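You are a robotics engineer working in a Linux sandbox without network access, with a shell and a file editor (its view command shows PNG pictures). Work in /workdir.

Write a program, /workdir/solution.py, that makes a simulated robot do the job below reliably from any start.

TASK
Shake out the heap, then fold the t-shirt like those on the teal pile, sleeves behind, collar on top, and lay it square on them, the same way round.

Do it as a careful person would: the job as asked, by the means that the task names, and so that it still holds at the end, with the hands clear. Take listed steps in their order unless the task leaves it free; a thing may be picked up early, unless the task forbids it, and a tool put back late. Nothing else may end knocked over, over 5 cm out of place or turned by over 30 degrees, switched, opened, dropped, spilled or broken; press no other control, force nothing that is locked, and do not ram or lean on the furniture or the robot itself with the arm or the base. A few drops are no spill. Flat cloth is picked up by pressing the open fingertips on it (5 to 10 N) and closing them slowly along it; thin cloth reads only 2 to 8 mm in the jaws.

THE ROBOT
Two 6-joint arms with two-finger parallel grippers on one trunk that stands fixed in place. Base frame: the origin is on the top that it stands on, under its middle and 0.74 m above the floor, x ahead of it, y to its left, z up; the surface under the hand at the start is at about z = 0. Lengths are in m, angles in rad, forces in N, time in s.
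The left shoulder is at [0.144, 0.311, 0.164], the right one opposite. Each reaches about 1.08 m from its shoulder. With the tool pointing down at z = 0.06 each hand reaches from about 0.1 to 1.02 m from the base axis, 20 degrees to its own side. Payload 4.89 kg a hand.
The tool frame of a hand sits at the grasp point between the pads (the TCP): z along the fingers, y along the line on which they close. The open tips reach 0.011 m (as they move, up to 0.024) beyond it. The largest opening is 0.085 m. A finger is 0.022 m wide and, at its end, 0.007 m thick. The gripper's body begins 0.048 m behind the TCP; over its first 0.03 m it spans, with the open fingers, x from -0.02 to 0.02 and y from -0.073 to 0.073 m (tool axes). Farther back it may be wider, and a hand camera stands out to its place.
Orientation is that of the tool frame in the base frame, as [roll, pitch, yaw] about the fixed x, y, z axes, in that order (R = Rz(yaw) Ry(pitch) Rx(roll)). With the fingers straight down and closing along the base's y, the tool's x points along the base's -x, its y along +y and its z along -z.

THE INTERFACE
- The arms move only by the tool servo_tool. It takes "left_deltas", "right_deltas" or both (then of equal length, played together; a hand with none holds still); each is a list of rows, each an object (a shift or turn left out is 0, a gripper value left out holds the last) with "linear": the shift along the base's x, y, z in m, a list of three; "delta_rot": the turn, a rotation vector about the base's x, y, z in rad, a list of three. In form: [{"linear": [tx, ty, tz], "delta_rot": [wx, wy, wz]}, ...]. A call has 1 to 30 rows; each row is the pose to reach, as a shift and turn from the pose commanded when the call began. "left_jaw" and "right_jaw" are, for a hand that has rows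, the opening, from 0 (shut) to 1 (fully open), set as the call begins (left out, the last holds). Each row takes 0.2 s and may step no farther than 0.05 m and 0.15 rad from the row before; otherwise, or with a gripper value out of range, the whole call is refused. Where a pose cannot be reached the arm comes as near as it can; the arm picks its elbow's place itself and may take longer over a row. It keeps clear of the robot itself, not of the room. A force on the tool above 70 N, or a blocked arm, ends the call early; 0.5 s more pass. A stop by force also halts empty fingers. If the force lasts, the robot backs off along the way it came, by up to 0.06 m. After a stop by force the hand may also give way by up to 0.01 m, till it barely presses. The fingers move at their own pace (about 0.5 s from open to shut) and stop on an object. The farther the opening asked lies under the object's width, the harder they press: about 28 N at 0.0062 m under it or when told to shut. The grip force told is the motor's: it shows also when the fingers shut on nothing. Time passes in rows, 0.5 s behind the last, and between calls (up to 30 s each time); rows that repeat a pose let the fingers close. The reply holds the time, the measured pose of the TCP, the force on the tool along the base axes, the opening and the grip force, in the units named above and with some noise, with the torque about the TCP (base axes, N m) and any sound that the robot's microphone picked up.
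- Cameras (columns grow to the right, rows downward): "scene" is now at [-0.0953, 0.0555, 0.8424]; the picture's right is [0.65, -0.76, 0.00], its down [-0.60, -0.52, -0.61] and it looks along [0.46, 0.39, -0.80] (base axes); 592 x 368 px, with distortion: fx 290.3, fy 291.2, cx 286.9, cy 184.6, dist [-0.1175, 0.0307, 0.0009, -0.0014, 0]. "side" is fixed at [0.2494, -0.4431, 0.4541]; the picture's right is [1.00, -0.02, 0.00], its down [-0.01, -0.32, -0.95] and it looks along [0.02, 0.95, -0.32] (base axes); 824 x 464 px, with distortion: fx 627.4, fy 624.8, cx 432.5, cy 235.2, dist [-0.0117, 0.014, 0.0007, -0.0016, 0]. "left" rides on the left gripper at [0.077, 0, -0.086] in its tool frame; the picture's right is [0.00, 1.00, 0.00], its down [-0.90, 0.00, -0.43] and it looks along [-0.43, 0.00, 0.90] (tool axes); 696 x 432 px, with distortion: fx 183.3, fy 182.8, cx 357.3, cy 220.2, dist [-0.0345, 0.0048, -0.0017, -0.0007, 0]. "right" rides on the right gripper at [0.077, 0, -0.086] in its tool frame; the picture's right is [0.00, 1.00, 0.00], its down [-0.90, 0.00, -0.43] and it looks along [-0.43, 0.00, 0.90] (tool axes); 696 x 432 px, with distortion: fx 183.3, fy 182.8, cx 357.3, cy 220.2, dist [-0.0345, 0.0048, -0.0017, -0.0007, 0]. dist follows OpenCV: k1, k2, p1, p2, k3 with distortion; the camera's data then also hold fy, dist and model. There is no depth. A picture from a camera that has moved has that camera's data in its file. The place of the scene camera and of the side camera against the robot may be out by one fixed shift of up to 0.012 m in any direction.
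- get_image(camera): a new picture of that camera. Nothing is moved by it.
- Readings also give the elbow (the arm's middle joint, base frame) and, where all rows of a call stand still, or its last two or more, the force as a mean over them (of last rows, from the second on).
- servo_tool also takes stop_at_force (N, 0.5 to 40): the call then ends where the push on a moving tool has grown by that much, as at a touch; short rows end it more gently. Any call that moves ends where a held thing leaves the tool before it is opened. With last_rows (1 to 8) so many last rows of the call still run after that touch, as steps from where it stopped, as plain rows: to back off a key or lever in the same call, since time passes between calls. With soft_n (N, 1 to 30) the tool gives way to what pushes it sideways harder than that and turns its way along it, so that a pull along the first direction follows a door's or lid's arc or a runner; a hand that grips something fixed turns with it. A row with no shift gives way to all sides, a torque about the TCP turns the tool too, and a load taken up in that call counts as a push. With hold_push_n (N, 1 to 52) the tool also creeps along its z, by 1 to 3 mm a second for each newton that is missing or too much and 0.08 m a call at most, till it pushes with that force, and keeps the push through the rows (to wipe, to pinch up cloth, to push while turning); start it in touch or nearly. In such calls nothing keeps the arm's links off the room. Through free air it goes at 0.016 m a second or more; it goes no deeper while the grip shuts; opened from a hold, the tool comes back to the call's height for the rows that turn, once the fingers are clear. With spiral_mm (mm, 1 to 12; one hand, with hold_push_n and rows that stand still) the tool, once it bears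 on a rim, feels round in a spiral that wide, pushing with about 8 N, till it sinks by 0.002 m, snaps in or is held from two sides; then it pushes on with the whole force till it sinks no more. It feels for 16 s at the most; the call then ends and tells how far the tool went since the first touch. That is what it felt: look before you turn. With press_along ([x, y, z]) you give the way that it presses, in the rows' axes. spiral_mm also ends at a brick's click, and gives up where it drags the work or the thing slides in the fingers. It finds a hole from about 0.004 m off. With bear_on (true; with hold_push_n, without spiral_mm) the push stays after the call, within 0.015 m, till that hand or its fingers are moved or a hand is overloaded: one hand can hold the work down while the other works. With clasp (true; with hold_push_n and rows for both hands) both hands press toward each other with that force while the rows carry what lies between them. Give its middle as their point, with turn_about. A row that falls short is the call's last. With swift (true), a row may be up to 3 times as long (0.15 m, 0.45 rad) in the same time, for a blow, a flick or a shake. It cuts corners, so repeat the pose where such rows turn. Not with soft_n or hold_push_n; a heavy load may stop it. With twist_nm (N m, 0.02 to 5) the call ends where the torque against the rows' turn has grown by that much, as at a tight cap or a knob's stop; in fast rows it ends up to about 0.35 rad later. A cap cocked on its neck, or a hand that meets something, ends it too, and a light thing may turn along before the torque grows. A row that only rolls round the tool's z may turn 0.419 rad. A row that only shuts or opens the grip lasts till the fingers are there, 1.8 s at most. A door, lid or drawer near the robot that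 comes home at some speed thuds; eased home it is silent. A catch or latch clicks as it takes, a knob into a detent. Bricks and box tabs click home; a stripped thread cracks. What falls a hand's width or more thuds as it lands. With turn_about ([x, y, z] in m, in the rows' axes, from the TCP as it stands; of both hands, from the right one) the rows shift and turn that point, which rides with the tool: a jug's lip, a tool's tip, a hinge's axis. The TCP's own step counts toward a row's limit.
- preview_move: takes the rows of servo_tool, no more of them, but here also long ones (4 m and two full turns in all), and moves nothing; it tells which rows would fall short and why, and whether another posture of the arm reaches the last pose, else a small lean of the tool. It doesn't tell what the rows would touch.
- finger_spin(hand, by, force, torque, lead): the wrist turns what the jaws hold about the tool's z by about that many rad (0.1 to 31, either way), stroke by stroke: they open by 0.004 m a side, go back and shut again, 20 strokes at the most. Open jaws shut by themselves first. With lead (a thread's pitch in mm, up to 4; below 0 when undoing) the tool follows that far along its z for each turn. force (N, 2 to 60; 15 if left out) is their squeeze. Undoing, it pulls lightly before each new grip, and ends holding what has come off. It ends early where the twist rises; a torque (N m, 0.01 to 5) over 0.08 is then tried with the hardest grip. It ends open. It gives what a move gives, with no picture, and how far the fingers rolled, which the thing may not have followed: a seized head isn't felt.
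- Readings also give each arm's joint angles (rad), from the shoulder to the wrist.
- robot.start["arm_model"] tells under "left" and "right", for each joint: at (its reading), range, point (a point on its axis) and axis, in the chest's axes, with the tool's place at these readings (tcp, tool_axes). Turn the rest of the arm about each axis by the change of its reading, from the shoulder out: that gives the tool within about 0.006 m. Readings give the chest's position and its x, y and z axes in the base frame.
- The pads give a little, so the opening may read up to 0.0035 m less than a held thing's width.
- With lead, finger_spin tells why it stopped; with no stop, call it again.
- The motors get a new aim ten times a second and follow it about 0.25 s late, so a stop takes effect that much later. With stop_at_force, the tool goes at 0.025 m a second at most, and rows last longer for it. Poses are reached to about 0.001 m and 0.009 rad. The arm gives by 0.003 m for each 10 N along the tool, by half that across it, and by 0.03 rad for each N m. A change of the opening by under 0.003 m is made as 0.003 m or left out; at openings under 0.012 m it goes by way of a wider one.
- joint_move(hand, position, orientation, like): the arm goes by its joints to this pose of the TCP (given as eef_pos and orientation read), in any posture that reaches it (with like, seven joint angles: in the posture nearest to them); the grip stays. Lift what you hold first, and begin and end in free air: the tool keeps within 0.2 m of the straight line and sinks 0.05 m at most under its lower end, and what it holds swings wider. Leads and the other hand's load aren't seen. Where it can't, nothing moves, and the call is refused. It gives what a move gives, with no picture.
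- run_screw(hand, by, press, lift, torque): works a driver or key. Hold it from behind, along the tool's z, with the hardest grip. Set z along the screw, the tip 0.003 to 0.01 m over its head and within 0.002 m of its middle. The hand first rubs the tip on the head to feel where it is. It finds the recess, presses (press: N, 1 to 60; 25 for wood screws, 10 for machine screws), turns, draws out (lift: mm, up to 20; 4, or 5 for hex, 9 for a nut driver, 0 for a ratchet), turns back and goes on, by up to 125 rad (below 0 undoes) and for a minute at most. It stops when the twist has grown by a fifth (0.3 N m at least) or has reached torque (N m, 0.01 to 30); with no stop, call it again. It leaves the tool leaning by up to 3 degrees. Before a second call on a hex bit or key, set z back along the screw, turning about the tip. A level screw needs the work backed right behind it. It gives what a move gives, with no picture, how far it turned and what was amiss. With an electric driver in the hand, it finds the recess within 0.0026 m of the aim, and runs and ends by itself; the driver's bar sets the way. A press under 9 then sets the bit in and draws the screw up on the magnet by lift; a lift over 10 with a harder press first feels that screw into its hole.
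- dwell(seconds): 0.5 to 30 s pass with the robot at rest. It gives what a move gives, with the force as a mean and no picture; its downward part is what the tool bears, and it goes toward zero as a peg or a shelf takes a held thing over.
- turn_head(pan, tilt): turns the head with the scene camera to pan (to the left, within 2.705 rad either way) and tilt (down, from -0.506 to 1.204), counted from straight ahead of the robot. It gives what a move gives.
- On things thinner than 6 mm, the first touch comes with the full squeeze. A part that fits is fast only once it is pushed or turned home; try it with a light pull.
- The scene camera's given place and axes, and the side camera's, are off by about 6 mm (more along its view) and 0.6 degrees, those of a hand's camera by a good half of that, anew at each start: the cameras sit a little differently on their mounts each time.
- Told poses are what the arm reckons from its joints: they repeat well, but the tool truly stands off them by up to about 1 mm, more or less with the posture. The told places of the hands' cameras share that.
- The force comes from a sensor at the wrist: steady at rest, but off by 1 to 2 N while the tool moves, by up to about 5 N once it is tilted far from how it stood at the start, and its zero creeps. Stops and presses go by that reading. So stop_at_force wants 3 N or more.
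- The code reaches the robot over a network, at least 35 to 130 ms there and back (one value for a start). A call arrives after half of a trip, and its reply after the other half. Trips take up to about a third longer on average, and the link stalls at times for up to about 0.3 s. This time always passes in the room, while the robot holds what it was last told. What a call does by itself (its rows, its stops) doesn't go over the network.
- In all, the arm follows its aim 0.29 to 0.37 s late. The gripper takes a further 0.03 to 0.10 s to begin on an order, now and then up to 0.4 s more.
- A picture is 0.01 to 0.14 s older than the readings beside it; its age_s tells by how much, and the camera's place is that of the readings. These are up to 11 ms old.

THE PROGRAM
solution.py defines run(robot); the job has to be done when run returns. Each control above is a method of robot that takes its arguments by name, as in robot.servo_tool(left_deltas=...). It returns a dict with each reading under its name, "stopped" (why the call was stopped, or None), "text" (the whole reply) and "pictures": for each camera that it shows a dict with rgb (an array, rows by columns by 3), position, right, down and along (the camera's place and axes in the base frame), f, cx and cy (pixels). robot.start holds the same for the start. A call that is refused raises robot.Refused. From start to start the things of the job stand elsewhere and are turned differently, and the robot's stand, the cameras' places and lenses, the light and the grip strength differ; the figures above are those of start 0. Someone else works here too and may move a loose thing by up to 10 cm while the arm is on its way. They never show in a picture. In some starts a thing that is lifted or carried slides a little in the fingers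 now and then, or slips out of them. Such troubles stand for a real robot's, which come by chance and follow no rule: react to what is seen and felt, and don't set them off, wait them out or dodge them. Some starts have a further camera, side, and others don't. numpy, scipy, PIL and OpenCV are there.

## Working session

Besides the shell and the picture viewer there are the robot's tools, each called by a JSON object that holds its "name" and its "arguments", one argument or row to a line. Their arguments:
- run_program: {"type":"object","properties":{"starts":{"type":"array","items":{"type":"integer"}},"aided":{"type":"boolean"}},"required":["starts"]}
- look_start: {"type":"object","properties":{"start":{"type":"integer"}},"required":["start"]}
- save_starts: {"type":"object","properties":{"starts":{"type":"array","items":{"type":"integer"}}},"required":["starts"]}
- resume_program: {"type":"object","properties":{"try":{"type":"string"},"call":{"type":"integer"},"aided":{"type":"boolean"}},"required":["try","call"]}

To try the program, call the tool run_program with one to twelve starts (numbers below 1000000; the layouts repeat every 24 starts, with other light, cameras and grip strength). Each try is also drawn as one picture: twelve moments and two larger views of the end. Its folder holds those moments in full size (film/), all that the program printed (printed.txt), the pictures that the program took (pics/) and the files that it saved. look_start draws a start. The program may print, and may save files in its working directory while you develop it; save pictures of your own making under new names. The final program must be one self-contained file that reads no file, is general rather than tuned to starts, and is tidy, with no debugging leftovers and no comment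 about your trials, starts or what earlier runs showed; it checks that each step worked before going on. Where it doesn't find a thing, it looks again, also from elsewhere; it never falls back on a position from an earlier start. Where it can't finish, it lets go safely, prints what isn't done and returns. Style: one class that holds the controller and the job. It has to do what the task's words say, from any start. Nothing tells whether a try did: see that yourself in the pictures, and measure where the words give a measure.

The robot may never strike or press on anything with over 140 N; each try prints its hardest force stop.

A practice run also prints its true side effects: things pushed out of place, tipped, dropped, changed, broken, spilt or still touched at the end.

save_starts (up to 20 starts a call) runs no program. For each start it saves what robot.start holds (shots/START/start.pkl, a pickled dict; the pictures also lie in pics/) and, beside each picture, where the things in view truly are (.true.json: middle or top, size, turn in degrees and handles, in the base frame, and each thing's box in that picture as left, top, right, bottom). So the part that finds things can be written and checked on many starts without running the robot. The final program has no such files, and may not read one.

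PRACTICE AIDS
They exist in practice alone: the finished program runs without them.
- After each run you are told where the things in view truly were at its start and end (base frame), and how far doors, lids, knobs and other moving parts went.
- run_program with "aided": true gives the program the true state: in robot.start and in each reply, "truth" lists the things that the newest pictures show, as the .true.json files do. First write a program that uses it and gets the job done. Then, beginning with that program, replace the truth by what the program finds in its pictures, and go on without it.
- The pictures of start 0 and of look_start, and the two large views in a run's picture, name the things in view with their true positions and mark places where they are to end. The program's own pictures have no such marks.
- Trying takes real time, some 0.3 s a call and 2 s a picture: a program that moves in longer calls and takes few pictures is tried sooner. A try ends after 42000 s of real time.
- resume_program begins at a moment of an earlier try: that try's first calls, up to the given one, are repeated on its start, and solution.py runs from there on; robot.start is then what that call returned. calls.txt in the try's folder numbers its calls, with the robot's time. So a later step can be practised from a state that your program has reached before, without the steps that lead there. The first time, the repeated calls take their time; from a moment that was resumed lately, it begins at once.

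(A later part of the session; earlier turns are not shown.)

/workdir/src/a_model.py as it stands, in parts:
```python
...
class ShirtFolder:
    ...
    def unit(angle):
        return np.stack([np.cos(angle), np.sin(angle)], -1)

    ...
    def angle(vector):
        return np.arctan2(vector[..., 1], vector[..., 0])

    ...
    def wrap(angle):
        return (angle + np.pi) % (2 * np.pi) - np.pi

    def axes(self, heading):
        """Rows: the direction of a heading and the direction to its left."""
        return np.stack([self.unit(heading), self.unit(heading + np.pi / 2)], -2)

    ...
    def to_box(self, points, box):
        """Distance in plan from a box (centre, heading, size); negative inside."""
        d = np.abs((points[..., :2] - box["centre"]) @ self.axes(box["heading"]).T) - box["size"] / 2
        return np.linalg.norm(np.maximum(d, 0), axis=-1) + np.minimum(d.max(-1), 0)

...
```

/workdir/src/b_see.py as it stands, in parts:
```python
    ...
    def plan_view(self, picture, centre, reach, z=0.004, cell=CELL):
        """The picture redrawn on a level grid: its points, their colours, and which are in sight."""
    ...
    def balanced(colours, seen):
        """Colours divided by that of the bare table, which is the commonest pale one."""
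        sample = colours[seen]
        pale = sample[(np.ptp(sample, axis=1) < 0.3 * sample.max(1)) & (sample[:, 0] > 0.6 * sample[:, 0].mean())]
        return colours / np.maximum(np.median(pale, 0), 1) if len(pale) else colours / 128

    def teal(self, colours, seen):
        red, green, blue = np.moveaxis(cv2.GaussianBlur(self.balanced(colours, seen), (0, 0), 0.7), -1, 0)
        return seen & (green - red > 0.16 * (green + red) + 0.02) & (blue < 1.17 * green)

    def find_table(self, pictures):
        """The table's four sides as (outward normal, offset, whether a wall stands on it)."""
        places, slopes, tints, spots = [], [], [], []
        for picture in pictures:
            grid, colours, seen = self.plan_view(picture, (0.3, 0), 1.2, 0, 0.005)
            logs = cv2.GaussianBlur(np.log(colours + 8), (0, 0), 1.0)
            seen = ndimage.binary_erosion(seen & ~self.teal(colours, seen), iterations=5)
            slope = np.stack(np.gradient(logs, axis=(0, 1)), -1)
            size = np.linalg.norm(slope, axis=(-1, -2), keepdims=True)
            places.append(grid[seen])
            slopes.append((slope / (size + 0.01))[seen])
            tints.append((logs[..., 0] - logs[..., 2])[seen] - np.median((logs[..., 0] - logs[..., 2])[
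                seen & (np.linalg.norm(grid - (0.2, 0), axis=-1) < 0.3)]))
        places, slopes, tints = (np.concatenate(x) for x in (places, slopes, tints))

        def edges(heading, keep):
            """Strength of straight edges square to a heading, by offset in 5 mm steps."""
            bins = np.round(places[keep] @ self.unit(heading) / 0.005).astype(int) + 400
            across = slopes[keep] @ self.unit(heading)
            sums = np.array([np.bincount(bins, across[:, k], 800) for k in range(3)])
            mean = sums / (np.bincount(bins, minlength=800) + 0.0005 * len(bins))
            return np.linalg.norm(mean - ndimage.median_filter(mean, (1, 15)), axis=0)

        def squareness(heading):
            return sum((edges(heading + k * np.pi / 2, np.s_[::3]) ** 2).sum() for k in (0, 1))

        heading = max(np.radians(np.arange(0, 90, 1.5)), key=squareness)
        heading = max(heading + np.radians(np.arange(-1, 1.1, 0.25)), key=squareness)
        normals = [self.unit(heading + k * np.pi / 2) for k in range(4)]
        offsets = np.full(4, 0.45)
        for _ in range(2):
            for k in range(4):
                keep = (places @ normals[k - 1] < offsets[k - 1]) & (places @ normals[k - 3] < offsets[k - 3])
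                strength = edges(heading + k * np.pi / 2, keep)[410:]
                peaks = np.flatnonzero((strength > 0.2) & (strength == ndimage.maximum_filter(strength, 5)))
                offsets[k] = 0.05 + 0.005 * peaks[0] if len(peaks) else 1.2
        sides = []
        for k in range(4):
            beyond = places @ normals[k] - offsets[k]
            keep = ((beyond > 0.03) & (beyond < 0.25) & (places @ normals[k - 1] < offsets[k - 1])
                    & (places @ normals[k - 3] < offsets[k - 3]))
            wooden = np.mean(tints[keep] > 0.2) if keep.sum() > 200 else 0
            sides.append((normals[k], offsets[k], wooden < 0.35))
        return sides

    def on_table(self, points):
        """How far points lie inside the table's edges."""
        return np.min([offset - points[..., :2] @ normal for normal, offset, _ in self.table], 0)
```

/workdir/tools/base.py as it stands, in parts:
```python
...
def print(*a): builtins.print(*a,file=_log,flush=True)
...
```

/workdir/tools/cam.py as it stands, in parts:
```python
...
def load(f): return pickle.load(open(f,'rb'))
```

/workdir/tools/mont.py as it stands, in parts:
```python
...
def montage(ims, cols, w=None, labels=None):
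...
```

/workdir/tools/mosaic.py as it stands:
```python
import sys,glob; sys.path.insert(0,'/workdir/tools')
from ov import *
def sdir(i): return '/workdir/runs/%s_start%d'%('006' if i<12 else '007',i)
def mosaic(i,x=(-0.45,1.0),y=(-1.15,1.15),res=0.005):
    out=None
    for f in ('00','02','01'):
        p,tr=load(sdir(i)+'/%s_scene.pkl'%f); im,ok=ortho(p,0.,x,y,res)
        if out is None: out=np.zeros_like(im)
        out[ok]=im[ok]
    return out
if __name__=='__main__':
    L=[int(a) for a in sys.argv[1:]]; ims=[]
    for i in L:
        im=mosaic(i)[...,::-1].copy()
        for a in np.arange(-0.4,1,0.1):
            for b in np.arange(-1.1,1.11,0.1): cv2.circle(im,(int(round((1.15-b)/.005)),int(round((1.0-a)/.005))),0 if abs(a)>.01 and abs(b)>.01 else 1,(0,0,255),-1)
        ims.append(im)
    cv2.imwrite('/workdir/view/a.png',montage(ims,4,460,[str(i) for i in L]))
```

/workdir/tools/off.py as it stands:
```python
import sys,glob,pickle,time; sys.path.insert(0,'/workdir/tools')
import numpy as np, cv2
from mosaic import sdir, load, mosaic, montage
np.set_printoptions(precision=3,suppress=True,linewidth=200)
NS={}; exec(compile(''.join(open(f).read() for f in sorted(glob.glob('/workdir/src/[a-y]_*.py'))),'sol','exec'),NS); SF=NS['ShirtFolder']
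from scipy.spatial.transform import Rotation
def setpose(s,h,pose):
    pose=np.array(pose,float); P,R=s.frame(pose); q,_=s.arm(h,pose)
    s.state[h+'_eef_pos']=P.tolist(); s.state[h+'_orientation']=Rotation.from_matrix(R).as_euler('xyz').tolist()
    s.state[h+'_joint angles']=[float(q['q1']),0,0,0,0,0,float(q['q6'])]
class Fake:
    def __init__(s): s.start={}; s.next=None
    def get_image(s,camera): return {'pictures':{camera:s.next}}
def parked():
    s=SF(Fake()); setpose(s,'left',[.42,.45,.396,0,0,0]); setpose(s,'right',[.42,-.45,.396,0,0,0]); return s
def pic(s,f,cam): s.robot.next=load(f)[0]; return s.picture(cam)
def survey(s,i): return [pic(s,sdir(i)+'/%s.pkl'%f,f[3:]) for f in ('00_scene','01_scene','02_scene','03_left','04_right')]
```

View /workdir/view/a.png

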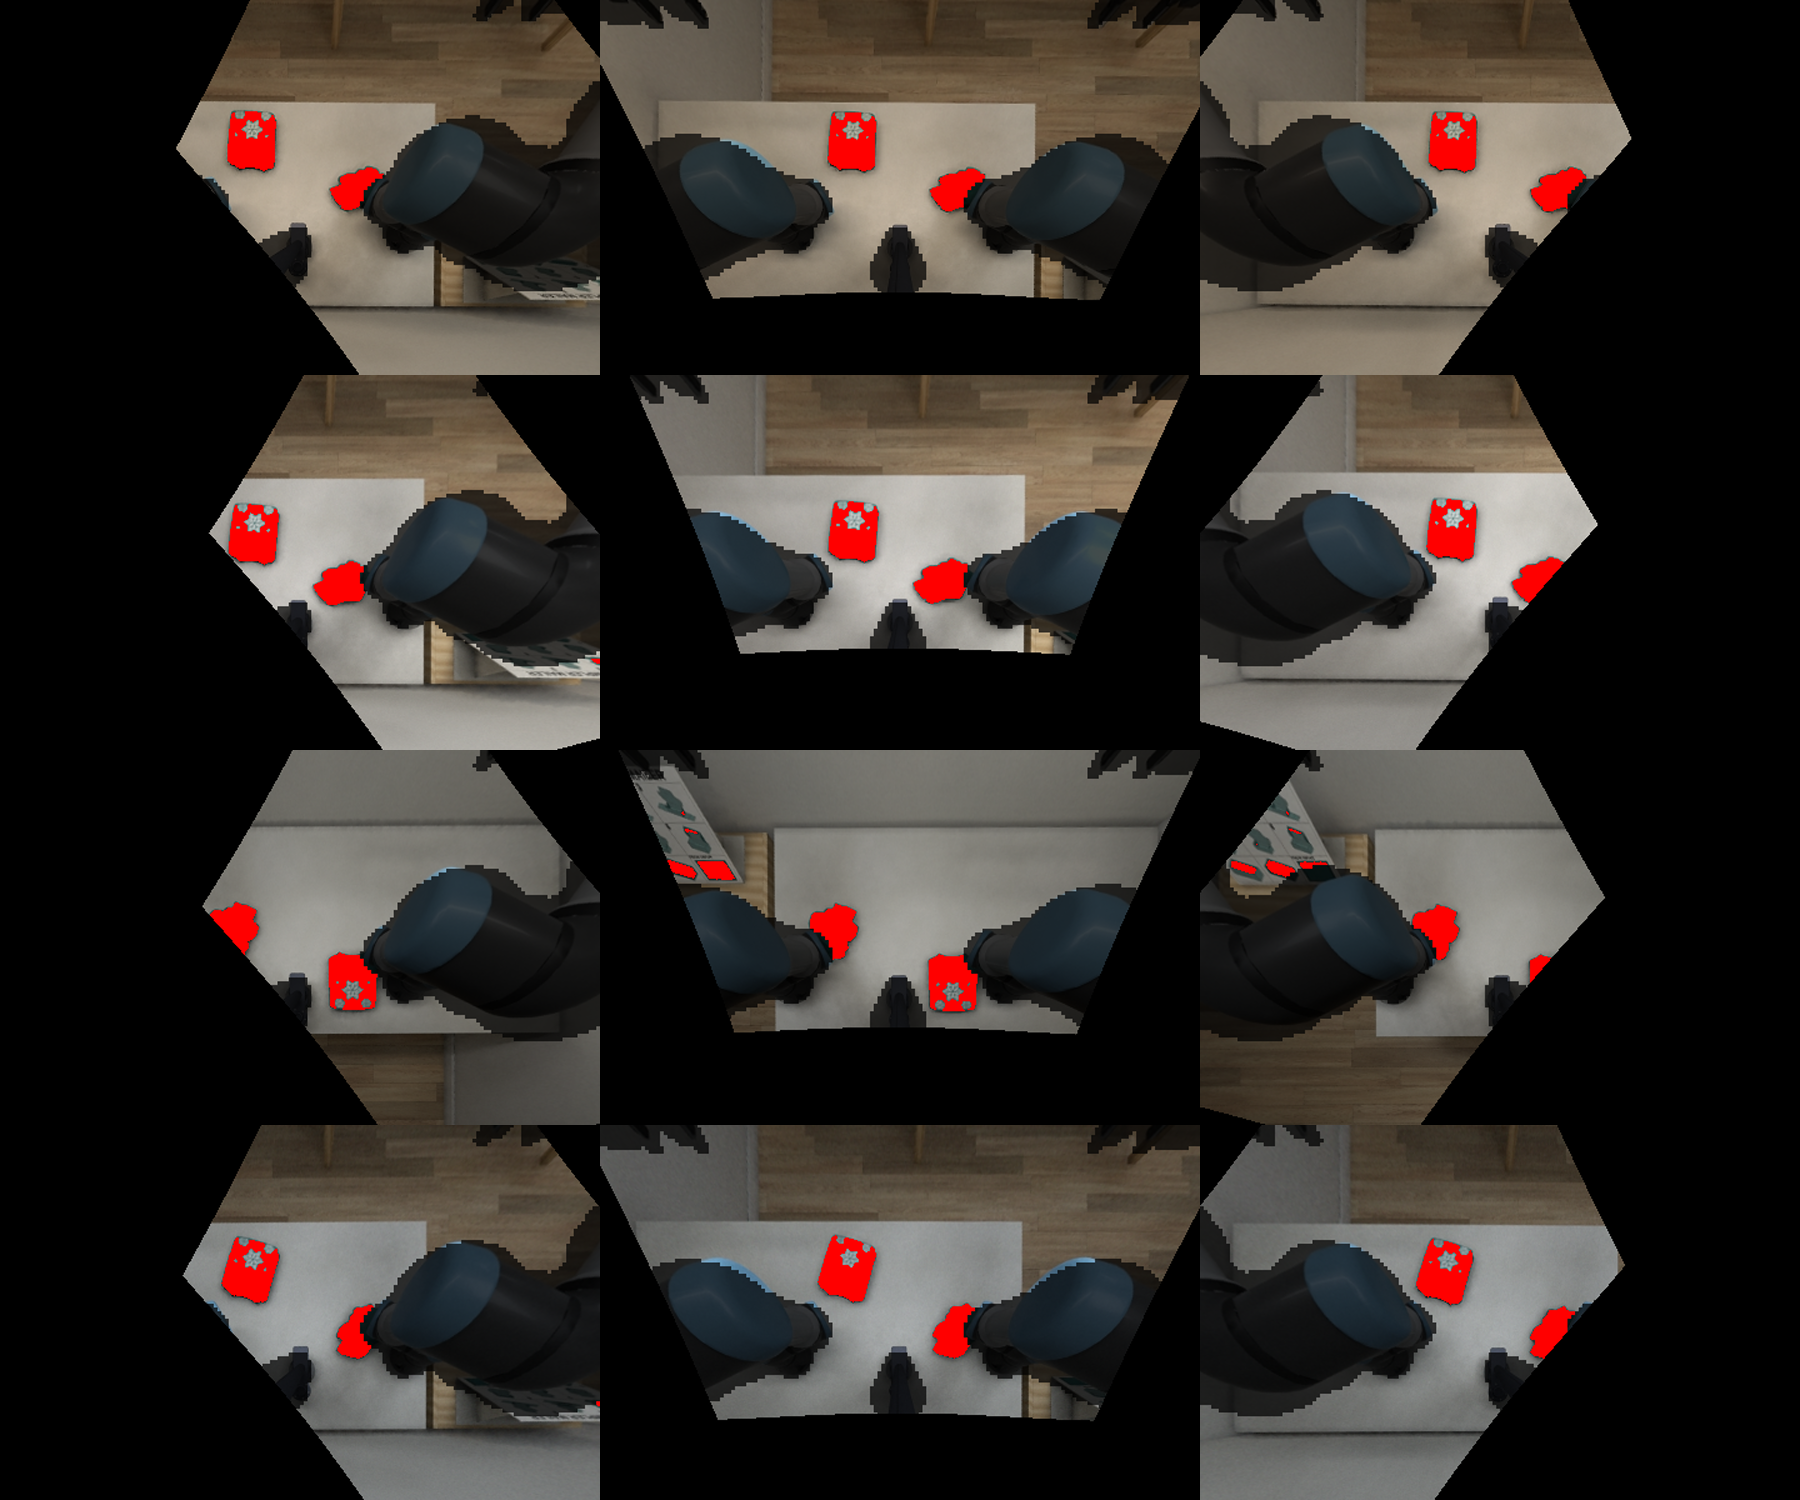

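```bash
cd /workdir; python3 - <<'E'
s=open('src/b_see.py').read()
a=s.index('    def find_table'); b=s.index('    def on_table')
s=s[:a]+'''    def find_table(self, pictures):
        """The table's four sides as (outward normal, offset, whether a wall stands on it)."""
        places, slopes, tints = [], [], []
        for picture in pictures:
            grid, colours, seen = self.plan_view(picture, (0.3, 0), 1.2, 0, 0.005)
            logs = cv2.GaussianBlur(np.log(self.balanced(colours, seen) + 0.06), (0, 0), 1.0)
            near_cloth = ndimage.binary_dilation(self.teal(colours, seen), iterations=9)
            seen = ndimage.binary_erosion(seen, iterations=5) & ~near_cloth
            slope = np.stack(np.gradient(logs, axis=(0, 1)), -1)
            places.append(grid[seen])
            slopes.append((slope / (np.linalg.norm(slope, axis=(-1, -2), keepdims=True) + 0.01))[seen])
            tints.append((logs[..., 0] - logs[..., 2])[seen])
        places, slopes, tints = (np.concatenate(x) for x in (places, slopes, tints))

        def edges(heading, keep):
            """Strength of long straight edges square to a heading, by offset in 5 mm steps."""
            bins = np.round(places[keep] @ self.unit(heading) / 0.005).astype(int) + 400
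            across = slopes[keep] @ self.unit(heading)
            mean = np.array([np.bincount(bins, across[:, k], 800) for k in range(3)])
            mean /= np.bincount(bins, minlength=800) + 40
            return np.linalg.norm(mean - ndimage.median_filter(mean, (1, 15)), axis=0)

        def squareness(heading):
            return sum((edges(heading + k * np.pi / 2, np.s_[::3]) ** 2).sum() for k in (0, 1))

        def abreast(k):
            return np.all([places @ normals[k - j] < max(offsets[k - j], 0.2) for j in (1, 3)], 0)

        heading = max(np.radians(np.arange(0, 90, 1.5)), key=squareness)
        heading = max(heading + np.radians(np.arange(-1, 1.1, 0.25)), key=squareness)
        normals = [self.unit(heading + k * np.pi / 2) for k in range(4)]
        offsets = np.full(4, 0.5)
        for k in list(range(4)) * 2:
            strength = edges(heading + k * np.pi / 2, abreast(k))[410:]
            peaks = (strength > max(0.2, 0.45 * strength.max())) & (strength == ndimage.maximum_filter(strength, 5))
            offsets[k] = 0.05 + 0.005 * peaks.argmax() if peaks.any() else 1.0
        sides = []
        for k in range(4):
            beyond = abreast(k) & (abs(places @ normals[k] - offsets[k] - 0.14) < 0.11)
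            open_side = beyond.sum() > 200 and np.mean(tints[beyond] > 0.2) > 0.35
            sides.append((normals[k], offsets[k], not open_side))
        return sides

'''+s[b:]
open('src/b_see.py','w').write(s)
E
cat > /tmp/t.py <<'E'
from off import *
ims=[];T={}
for i in range(24):
    s=parked(); P=survey(s,i); t=time.time(); s.table=s.find_table(P[:3]); T[i]=s.table
    print(i,['%4.0f %.3f %s'%(np.degrees(s.angle(n)),o,'W' if w else '-') for n,o,w in s.table],'%.3f %.3f'%(s.table[0][1]+s.table[2][1],s.table[1][1]+s.table[3][1]))
pickle.dump(T,open('/workdir/tools/tables.pkl','wb'))
E
tools/py /tmp/t.py
```

```text
0 ['   0 0.680 W', '  90 0.490 -', '-180 0.135 -', ' -90 1.020 W'] 0.815 1.510
1 ['   0 0.690 W', '  90 0.500 -', ' 180 0.135 -', ' -90 1.035 W'] 0.825 1.535
2 ['  90 0.535 -', ' 180 0.085 -', ' -90 0.975 W', '  -0 0.730 W'] 1.510 0.815
3 ['   1 0.590 -', '  91 1.005 W', '-179 0.230 W', ' -89 0.545 -'] 0.820 1.550
4 ['   0 0.720 W', '  90 0.840 -', '-180 0.100 -', ' -89 0.670 W'] 0.820 1.510
5 ['  45 0.425 -', ' 135 0.615 W', '-135 0.390 W', ' -45 0.885 -'] 0.815 1.500
6 ['   1 0.680 W', '  91 0.495 -', '-179 0.145 -', ' -89 1.000 W'] 0.825 1.495
7 ['   0 0.620 W', '  90 0.545 -', ' 180 0.190 -', ' -90 1.000 W'] 0.810 1.545
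8 ['   0 0.670 W', '  90 0.490 -', '-180 0.140 -', ' -90 1.015 W'] 0.810 1.505
9 ['   0 0.580 -', '  90 0.995 W', '-180 0.230 W', ' -90 0.520 -'] 0.810 1.515
10 ['   0 0.740 W', '  90 0.550 -', '-180 0.080 -', ' -90 0.995 W'] 0.820 1.545
11 ['   0 0.730 W', '  90 0.540 -', '-180 0.085 -', ' -90 0.965 W'] 0.815 1.505
12 ['   0 0.735 W', '  90 0.555 -', '-180 0.090 -', ' -90 1.015 W'] 0.825 1.570
13 ['   0 0.590 -', '  90 0.965 W', ' 180 0.220 W', ' -90 0.545 -'] 0.810 1.510
14 ['  -0 0.675 W', '  90 0.485 -', ' 180 0.140 -', ' -91 1.000 W'] 0.815 1.485
15 ['  45 0.450 -', ' 135 0.650 W', '-135 0.380 W', ' -45 0.885 -'] 0.830 1.535
16 ['   0 0.585 -', '  90 0.960 W', '-180 0.220 W', ' -90 0.540 -'] 0.805 1.500
17 ['  89 0.535 -', ' 179 0.080 -', ' -91 0.985 W', '  -1 0.740 W'] 1.520 0.820
18 ['   0 0.680 W', '  90 0.485 -', '-180 0.130 -', ' -90 1.035 W'] 0.810 1.520
19 ['   0 0.665 W', '  90 0.495 -', ' 180 0.150 -', ' -90 1.020 W'] 0.815 1.515
20 ['   1 0.725 W', '  91 0.550 -', '-179 0.085 -', ' -89 0.965 W'] 0.810 1.515
21 ['  -0 0.595 -', '  90 1.000 W', ' 180 0.225 W', ' -90 0.500 -'] 0.820 1.500
22 ['   0 0.610 -', '  90 1.000 W', '-180 0.220 W', ' -90 0.500 -'] 0.830 1.500
23 ['   1 0.595 -', '  91 0.980 W', '-179 0.225 W', ' -89 0.545 -'] 0.820 1.525
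```

```bash
cd /workdir; cat >> src/b_see.py <<'E'

    def blobs(self, grid, mask, least):
        """The patches of a mask that cover at least that area, largest first."""
        labels, count = ndimage.label(mask)
        areas = np.bincount(labels.ravel())[1:] * (grid[1, 0, 0] - grid[0, 0, 0]) ** 2
        return [labels == k + 1 for k in np.argsort(-areas) if areas[k] >= least]

    @staticmethod
    def hull(mask):
        corners = cv2.convexHull(cv2.findNonZero(mask.astype("u1")))
        return cv2.fillConvexPoly(np.zeros(mask.shape, "u1"), corners, 1) > 0

    def box_round(self, points, heading=None):
        """The least box round points, its heading the one nearest to the given one."""
        found = np.radians(cv2.minAreaRect((points * 1000).astype("f4"))[2])
        if heading is not None:
            found = heading + self.wrap(4 * (found - heading)) / 4
        local = points @ self.axes(found).T
        low, high = local.min(0), local.max(0)
        return {"centre": (low + high) / 2 @ self.axes(found), "heading": found, "size": high - low + CELL}

    def find_things(self, pictures):
        """Rough places of the pile, which is square and shows its print, and of the heap."""
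        votes, looks = 0, 0
        for picture in pictures:
            grid, colours, seen = self.plan_view(picture, (0.3, 0), 1.1, 0.03, 0.005)
            votes, looks = votes + self.teal(colours, seen), looks + seen
        cloth = ndimage.binary_closing((votes > 0.45 * looks) & (self.on_table(grid) > -0.02))
        found = []
        for blob in self.blobs(grid, cloth, 0.003):
            filled = ndimage.binary_fill_holes(blob)
            box = self.box_round(grid[filled])
            likeness = filled.sum() * 0.005 ** 2 / box["size"].prod() + 2 * (1 - blob.sum() / filled.sum())
            found.append((likeness - 4 * abs(box["size"] - 0.21).max(), box["centre"]))
        found.sort(key=lambda item: -item[0])
        return [centre for _, centre in found]

    def measure_pile(self, picture, centre, top):
        """The pile as a box that heads toward its collar, which lies away from the print."""
        grid, colours, seen = self.plan_view(picture, centre, 0.26, top - 0.005)
        cloth = ndimage.binary_opening(self.teal(colours, seen), iterations=2)
        blobs = self.blobs(grid, cloth, 0.015)
        if not blobs:
            return None
        blob = min(blobs, key=lambda b: np.linalg.norm(grid[b].mean(0) - centre))
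        whole = self.hull(blob)
        box = self.box_round(grid[whole])
        printed = ndimage.binary_erosion(whole, iterations=8) & seen & ~cloth
        if printed.sum() < 100 or box["size"].max() > 0.3 or (ndimage.binary_dilation(whole) & ~seen).sum() > 120:
            return None
        away = box["centre"] - grid[printed].mean(0)
        return dict(self.box_round(grid[whole], self.angle(away)), top=top)

    def height_of(self, first, second, centre):
        """The height at which two pictures of a patterned top agree best."""
        def likeness(z):
            (_, a, seen_a), (_, b, seen_b) = (self.plan_view(p, centre, 0.07, z) for p in (first, second))
            both = seen_a & seen_b
            return np.corrcoef(a[both][:, 0], b[both][:, 0])[0, 1] if both.sum() > 500 else -1
        return max(np.arange(0.01, 0.13, 0.002), key=likeness)

    def outline(self, picture, centre, reach, z=0.004):
        """The shirt in a picture: its points, how deep each lies within it, and how much print shows."""
        grid, colours, seen = self.plan_view(picture, centre, reach, z)
        seen &= self.on_table(grid) > -0.05
        cloth = self.teal(colours, seen)
        if self.pile:
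            eye = picture["position"]
            for level in np.linspace(0, self.pile["top"], 4):
                cloth &= self.to_box(eye[:2] + (grid - eye[:2]) * (eye[2] - level) / (eye[2] - z), self.pile) > 0.008
        blobs = self.blobs(grid, ndimage.binary_opening(cloth), 0.01)
        if not blobs:
            return None
        whole = ndimage.binary_fill_holes(blobs[0])
        seen[[0, -1]], seen[:, [0, -1]] = False, False
        return {"points": grid[whole], "depth": ndimage.distance_transform_edt(whole)[whole] * CELL - CELL / 2,
                "print": (whole & seen & ~cloth).sum() * CELL ** 2, "area": whole.sum() * CELL ** 2,
                "cut": (ndimage.binary_dilation(whole) & ~seen).sum() * CELL}

    def outermost(self, shape, heading, inset=INSET):
        """The point farthest toward a heading that lies that far within the outline."""
        inner = shape["points"][shape["depth"] >= inset - CELL / 4]
        reach = inner @ self.unit(heading)
        return inner[reach > reach.max() - 0.0015].mean(0)

    def find_cuffs(self, shape):
        """The two sharp corners that lie farthest apart, each as its pinch and its outward heading."""
        points = shape["points"]
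        rim = points[shape["depth"] < CELL]
        near = np.linalg.norm(rim[:, None] - points[shape["depth"] < 0.03], axis=-1) < 0.022
        share = near.sum(1) * CELL ** 2 / (np.pi * 0.022 ** 2)
        inward = near @ points[shape["depth"] < 0.03] / near.sum(1, keepdims=True) - rim
        score = np.linalg.norm(rim[:, None] - rim, axis=-1) - 0.25 * (share[:, None] + share)
        cuffs = []
        for k in np.unravel_index(score.argmax(), score.shape):
            heading = self.angle(-inward[k])
            cuffs.append((rim[k] - 0.025 * self.unit(heading), heading))
        return cuffs
E
cat > /tmp/t.py <<'E'
from off import *
T=pickle.load(open('/workdir/tools/tables.pkl','rb')); out={}; ims=[]
for i in range(24):
    s=parked(); P=survey(s,i); s.table=T[i]; th=s.find_things(P)
    tr=[t for f in ('00_scene','01_scene','02_scene','03_left','04_right') for t in load(sdir(i)+'/'+f+'.pkl')[1] if 'neck' in t][0]
    pile=None
    for p in P[:3]:
        q=s.measure_pile(p,th[0],0.042); pile=pile or q
    if pile is None:
        p=P[1]; g,c,seen=s.plan_view(p,th[0],0.2,0.037); m=s.hull(s.blobs(g,s.teal(c,seen),0.01)[0]); pile=dict(s.box_round(g[m],0.),top=0.042); print('rough')
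    s.pile=pile
    best=None
    for p in P[3:]:
        sh=s.outline(p,th[1],0.25)
        if sh and (best is None or np.linalg.norm(p['position'][:2]-th[1])<best[2]): best=(sh,p,np.linalg.norm(p['position'][:2]-th[1]))
    sh,p,_=best; cf=s.find_cuffs(sh); c=np.array(tr['own_corners'])[2:,:2]
    if np.linalg.norm(cf[0][0]-c[0])>np.linalg.norm(cf[1][0]-c[0]): cf=cf[::-1]
    a=s.angle(c[1]-c[0]); A=s.axes(a)
    print(i,len(th),'pile',pile['centre'],'%.0f'%np.degrees(pile['heading']),pile['size'],'heap err',th[1]-tr['centre'][:2],'cut %.3f'%sh['cut'],[(A@(cf[k][0]-c[k]),round(float(np.degrees(s.wrap(cf[k][1]-a))))) for k in (0,1)])
    out[i]=dict(table=T[i],pile=dict(pile,size=np.array([0.229,0.189])),cuffs=c)
pickle.dump(out,open('/workdir/tools/layouts.pkl','wb'))
E
tools/py /tmp/t.py
```

```text
0 2 pile [ 0.037 -0.202] -4 [0.217 0.184] heap err [ 0.002 -0.006] cut 0.000 [(array([-0.002, -0.007]), 152), (array([-0.01 , -0.002]), -2)]
1 2 pile [ 0.085 -0.175] 8 [0.221 0.185] heap err [ 0.003 -0.004] cut 0.000 [(array([ 0.005, -0.001]), 152), (array([-0.001,  0.005]), -10)]
rough
2 2 pile [ 0.111 -0.212] -6 [0.223 0.185] heap err [-0.001 -0.01 ] cut 0.000 [(array([ 0.005, -0.008]), 150), (array([-0.001, -0.001]), 3)]
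3 2 pile [0.377 0.195] 173 [0.232 0.188] heap err [-0.004  0.   ] cut 0.000 [(array([ 0.021, -0.044]), -117), (array([-0.012,  0.031]), 53)]
rough
4 2 pile [0.066 0.21 ] -9 [0.222 0.183] heap err [ 0.008 -0.013] cut 0.000 [(array([ 0.009, -0.008]), 153), (array([-0.002, -0.001]), 5)]
5 2 pile [0.314 0.014] -147 [0.225 0.183] heap err [-0.021 -0.001] cut 0.000 [(array([ 0.013, -0.005]), 156), (array([ 0.001, -0.001]), 1)]
rough
6 2 pile [ 0.058 -0.204] 0 [0.22  0.186] heap err [-0.002 -0.004] cut 0.000 [(array([ 0.005, -0.002]), 151), (array([-0.004,  0.002]), 1)]
7 2 pile [ 0.001 -0.2  ] 14 [0.22  0.183] heap err [-0.    -0.001] cut 0.030 [(array([ 0.006, -0.006]), 148), (array([ 0.001, -0.   ]), 2)]
rough
8 2 pile [ 0.076 -0.19 ] -3 [0.217 0.181] heap err [0.004 0.002] cut 0.102 [(array([ 0.012, -0.01 ]), 150), (array([ 0.   , -0.008]), 7)]
9 2 pile [0.371 0.13 ] -180 [0.23  0.184] heap err [-0.008  0.003] cut 0.148 [(array([-0.007, -0.006]), -129), (array([-0.005,  0.001]), -1)]
rough
10 2 pile [ 0.096 -0.192] -6 [0.222 0.184] heap err [ 0.003 -0.007] cut 0.000 [(array([0.002, 0.003]), 149), (array([-0.004,  0.009]), -6)]
rough
11 2 pile [ 0.126 -0.175] 4 [0.22  0.181] heap err [ 0.002 -0.009] cut 0.000 [(array([ 0.003, -0.003]), 150), (array([-0.002,  0.   ]), -2)]
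rough
12 2 pile [ 0.114 -0.18 ] 14 [0.223 0.185] heap err [ 0.003 -0.004] cut 0.000 [(array([-0.001, -0.01 ]), 140), (array([-0.004, -0.004]), 0)]
13 2 pile [0.408 0.179] 177 [0.23  0.184] heap err [ 0.003 -0.003] cut 0.014 [(array([ 0.02 , -0.039]), -121), (array([-0.013,  0.037]), 53)]
14 2 pile [ 0.022 -0.204] -5 [0.22  0.183] heap err [ 0.002 -0.013] cut 0.000 [(array([ 0.009, -0.008]), 157), (array([-0.001, -0.001]), -6)]
15 2 pile [0.291 0.04 ] -113 [0.229 0.195] heap err [-0.011  0.005] cut 0.000 [(array([ 0.016, -0.002]), 148), (array([ 0.005, -0.   ]), 0)]
16 2 pile [0.363 0.174] 166 [0.225 0.185] heap err [-0.013  0.004] cut 0.000 [(array([ 0.006, -0.011]), 149), (array([ 0.001, -0.004]), -11)]
rough
17 2 pile [ 0.109 -0.21 ] -2 [0.222 0.184] heap err [ 0.    -0.009] cut 0.000 [(array([ 0.006, -0.001]), 144), (array([0.002, 0.004]), 0)]
rough
18 2 pile [ 0.063 -0.187] -7 [0.219 0.184] heap err [-0.   -0.01] cut 0.000 [(array([-0.003,  0.004]), 152), (array([-0.005,  0.009]), -9)]
19 2 pile [ 0.008 -0.179] -0 [0.22  0.182] heap err [-0.005 -0.006] cut 0.000 [(array([ 0.004, -0.002]), 150), (array([-0.004,  0.001]), 0)]
rough
20 2 pile [ 0.124 -0.181] -23 [0.221 0.181] heap err [-0.005 -0.003] cut 0.000 [(array([ 0.006, -0.004]), 150), (array([0.   , 0.004]), -1)]
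21 2 pile [0.34  0.172] 175 [0.229 0.185] heap err [-0.002  0.007] cut 0.172 [(array([-0.005, -0.007]), 149), (array([-0.004,  0.004]), 1)]
22 2 pile [0.392 0.185] 164 [0.233 0.19 ] heap err [0.007 0.002] cut 0.152 [(array([0.033, 0.035]), -152), (array([-0.004,  0.   ]), -5)]
23 2 pile [0.353 0.108] -166 [0.235 0.182] heap err [-0.001  0.   ] cut 0.000 [(array([ 0.018, -0.046]), -126), (array([-0.015,  0.029]), 50)]
```

```bash
cd /workdir; cat > /tmp/t2.py <<'E'
from off import *
L=pickle.load(open('/workdir/tools/layouts.pkl','rb')); ims=[]
for i in (0,20,3,13,23,16,5,22):
    s=parked(); P=survey(s,i); s.table=L[i]['table']; s.pile=L[i]['pile']; c=L[i]['cuffs']; m=c.mean(0)
    p=min(P[3:],key=lambda p:np.linalg.norm(p['position'][:2]-m)); sh=s.outline(p,m,0.25)
    g,col,seen=s.plan_view(p,m,0.17,0.004,0.00075); im=np.clip(col*1.5,0,255).astype('u1')[...,::-1].copy()
    f=lambda q:tuple(int(v) for v in ((q-g[0,0])/0.00075)[::-1])
    for q in sh['points'][sh['depth']<0.002]: cv2.circle(im,f(q),0,(0,255,255),-1)
    for q in c: cv2.circle(im,f(q),5,(255,0,0),1)
    for q,a in s.find_cuffs(sh): cv2.circle(im,f(q),5,(0,0,255),1); cv2.line(im,f(q),f(q+0.03*s.unit(a)),(0,0,255))
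    ims.append(im[::-1,::-1].copy())
cv2.imwrite('/workdir/view/a.png',montage(ims,4,450,['']*len(ims)))
E
tools/py /tmp/t2.py
```

```text
(no output)
```

View /workdir/view/a.png

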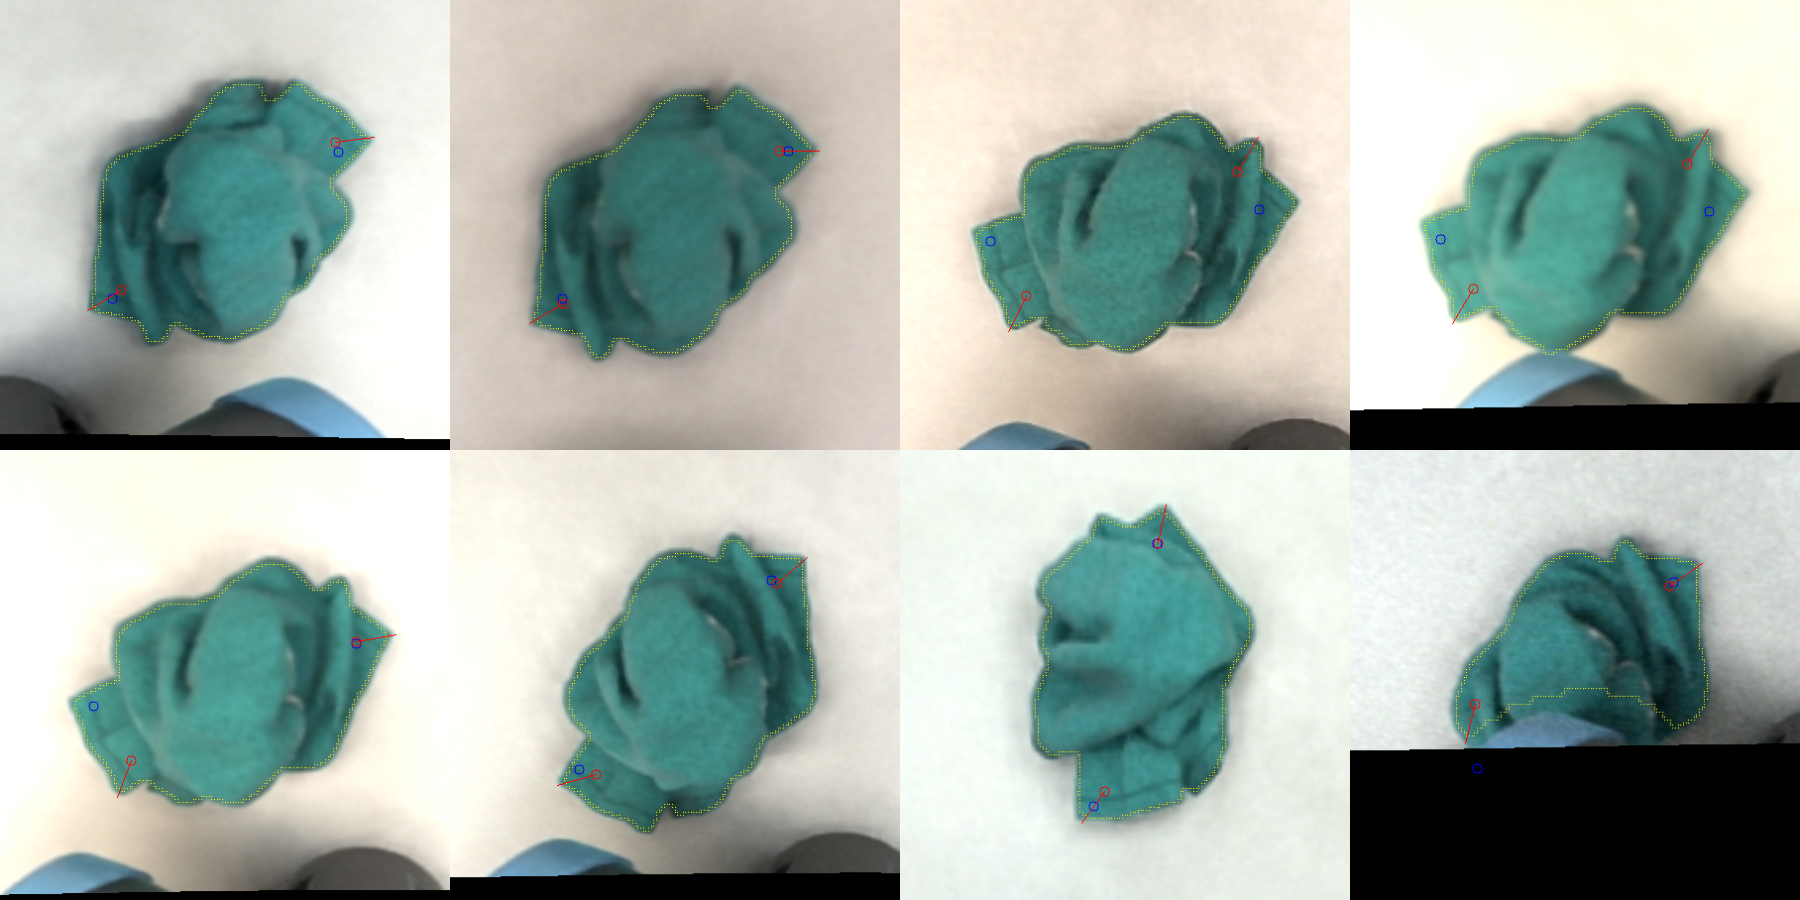

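```bash
cd /workdir; python3 - <<'E'
s=open('src/b_see.py').read()
a=s.index('    def find_cuffs')
s=s[:a]+'''    def find_cuffs(self, shape):
        """The two right-angled corners that lie farthest apart, each as its pinch and outward heading."""
        points, rim = shape["points"][shape["depth"] < 0.03], shape["points"][shape["depth"] < CELL]
        distance = np.linalg.norm(rim[:, None] - points, axis=-1)
        small, large = ((distance < r).sum(1) * CELL ** 2 / (np.pi * r * r) for r in (0.013, 0.026))
        blunt = np.maximum(large - 0.31, 0) + np.maximum(large - small + 0.02, 0)
        score = np.linalg.norm(rim[:, None] - rim, axis=-1) - 0.12 * (blunt[:, None] + blunt)
        cuffs = []
        for k in np.unravel_index(score.argmax(), score.shape):
            heading = self.angle(rim[k] - points[distance[k] < 0.026].mean(0))
            cuffs.append((rim[k] - 0.024 * self.unit(heading), heading))
        return cuffs
'''
s=s.replace('''        return seen & (green - red > 0.16 * (green + red) + 0.02) & (blue < 1.17 * green)
''','''        sure = seen & (green - red > 0.16 * (green + red) + 0.02) & (blue < 1.17 * green)
        if not sure.any():
            return sure
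        fringe = seen & ndimage.binary_dilation(sure, iterations=2)
        return sure | (fringe & (green - red > 0.5 * np.median((green - red)[sure])))
''')
open('src/b_see.py','w').write(s)
E
tools/py /tmp/t.py | grep -v rough | cut -c1-200
```

```text
0 2 pile [ 0.038 -0.202] -3 [0.219 0.183] heap err [ 0.002 -0.009] cut 0.000 [(array([-0.005, -0.006]), 153), (array([-0.007, -0.002]), -4)]
1 2 pile [ 0.085 -0.175] 9 [0.222 0.186] heap err [ 0.003 -0.004] cut 0.000 [(array([0.001, 0.001]), 146), (array([0.002, 0.004]), -2)]
2 2 pile [ 0.112 -0.212] -6 [0.225 0.185] heap err [ 0.001 -0.009] cut 0.000 [(array([ 0.002, -0.007]), 148), (array([ 0.001, -0.   ]), 8)]
3 2 pile [0.378 0.195] 173 [0.234 0.188] heap err [-0.003 -0.001] cut 0.000 [(array([ 0.008, -0.005]), 144), (array([0.005, 0.003]), 6)]
4 2 pile [0.066 0.21 ] -9 [0.224 0.183] heap err [ 0.008 -0.012] cut 0.000 [(array([ 0.007, -0.008]), 152), (array([-0., -0.]), 6)]
5 2 pile [0.315 0.014] -147 [0.225 0.183] heap err [-0.018  0.   ] cut 0.000 [(array([ 0.011, -0.004]), 155), (array([ 0.003, -0.001]), -2)]
6 2 pile [ 0.059 -0.204] 0 [0.222 0.186] heap err [-0.001 -0.004] cut 0.000 [(array([ 0.001, -0.   ]), 148), (array([-0.002,  0.002]), 6)]
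7 2 pile [ 0.001 -0.2  ] 14 [0.221 0.184] heap err [0.002 0.004] cut 0.048 [(array([ 0.003, -0.005]), 144), (array([0.003, 0.   ]), 5)]
8 2 pile [ 0.075 -0.19 ] -3 [0.217 0.181] heap err [0.005 0.002] cut 0.114 [(array([ 0.009, -0.009]), 150), (array([ 0.002, -0.008]), 10)]
9 2 pile [0.372 0.13 ] -180 [0.232 0.184] heap err [-0.007  0.005] cut 0.152 [(array([-0.008, -0.007]), -137), (array([-0.003,  0.   ]), -6)]
10 2 pile [ 0.097 -0.193] -6 [0.224 0.185] heap err [ 0.005 -0.007] cut 0.000 [(array([-0.   ,  0.005]), 154), (array([-0.002,  0.009]), -8)]
11 2 pile [ 0.126 -0.175] 4 [0.221 0.183] heap err [ 0.004 -0.009] cut 0.000 [(array([-0.   , -0.002]), 153), (array([0.   , 0.001]), -6)]
12 2 pile [ 0.114 -0.18 ] 14 [0.223 0.185] heap err [ 0.005 -0.003] cut 0.000 [(array([-0.005, -0.008]), 148), (array([-0.002, -0.005]), -5)]
13 2 pile [0.41  0.179] 177 [0.23  0.185] heap err [ 0.005 -0.005] cut 0.020 [(array([0.007, 0.001]), 148), (array([0.005, 0.011]), 2)]
14 2 pile [ 0.022 -0.203] -6 [0.22  0.184] heap err [ 0.004 -0.014] cut 0.000 [(array([ 0.005, -0.007]), 150), (array([ 0.001, -0.001]), -2)]
15 2 pile [0.293 0.04 ] -114 [0.231 0.196] heap err [-0.01   0.002] cut 0.000 [(array([ 0.013, -0.   ]), 156), (array([0.007, 0.   ]), 2)]
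16 2 pile [0.364 0.174] 166 [0.226 0.185] heap err [-0.011  0.004] cut 0.004 [(array([ 0.004, -0.011]), 153), (array([ 0.004, -0.004]), -4)]
17 2 pile [ 0.11 -0.21] -2 [0.223 0.184] heap err [ 0.    -0.009] cut 0.000 [(array([0.004, 0.   ]), 145), (array([0.006, 0.004]), -6)]
18 2 pile [ 0.056 -0.19 ] -7 [0.221 0.184] heap err [ 0.001 -0.01 ] cut 0.000 [(array([-0.005,  0.005]), 158), (array([-0.003,  0.008]), -7)]
19 2 pile [ 0.008 -0.179] -0 [0.22  0.182] heap err [-0.003 -0.005] cut 0.000 [(array([ 0.   , -0.001]), 148), (array([-0.001,  0.001]), 0)]
20 2 pile [ 0.125 -0.18 ] -23 [0.222 0.182] heap err [-0.004 -0.003] cut 0.000 [(array([ 0.003, -0.003]), 150), (array([0.003, 0.004]), 0)]
21 2 pile [0.341 0.172] 174 [0.229 0.186] heap err [-0.001  0.   ] cut 0.176 [(array([-0.007, -0.006]), 147), (array([-0.002,  0.004]), 3)]
22 2 pile [0.393 0.185] 164 [0.234 0.19 ] heap err [0.006 0.004] cut 0.156 [(array([0.033, 0.034]), -175), (array([-0.002, -0.001]), -2)]
23 2 pile [0.354 0.107] -167 [0.235 0.184] heap err [-0.002  0.   ] cut 0.000 [(array([ 0.005, -0.006]), 152), (array([0.003, 0.002]), 2)]
```

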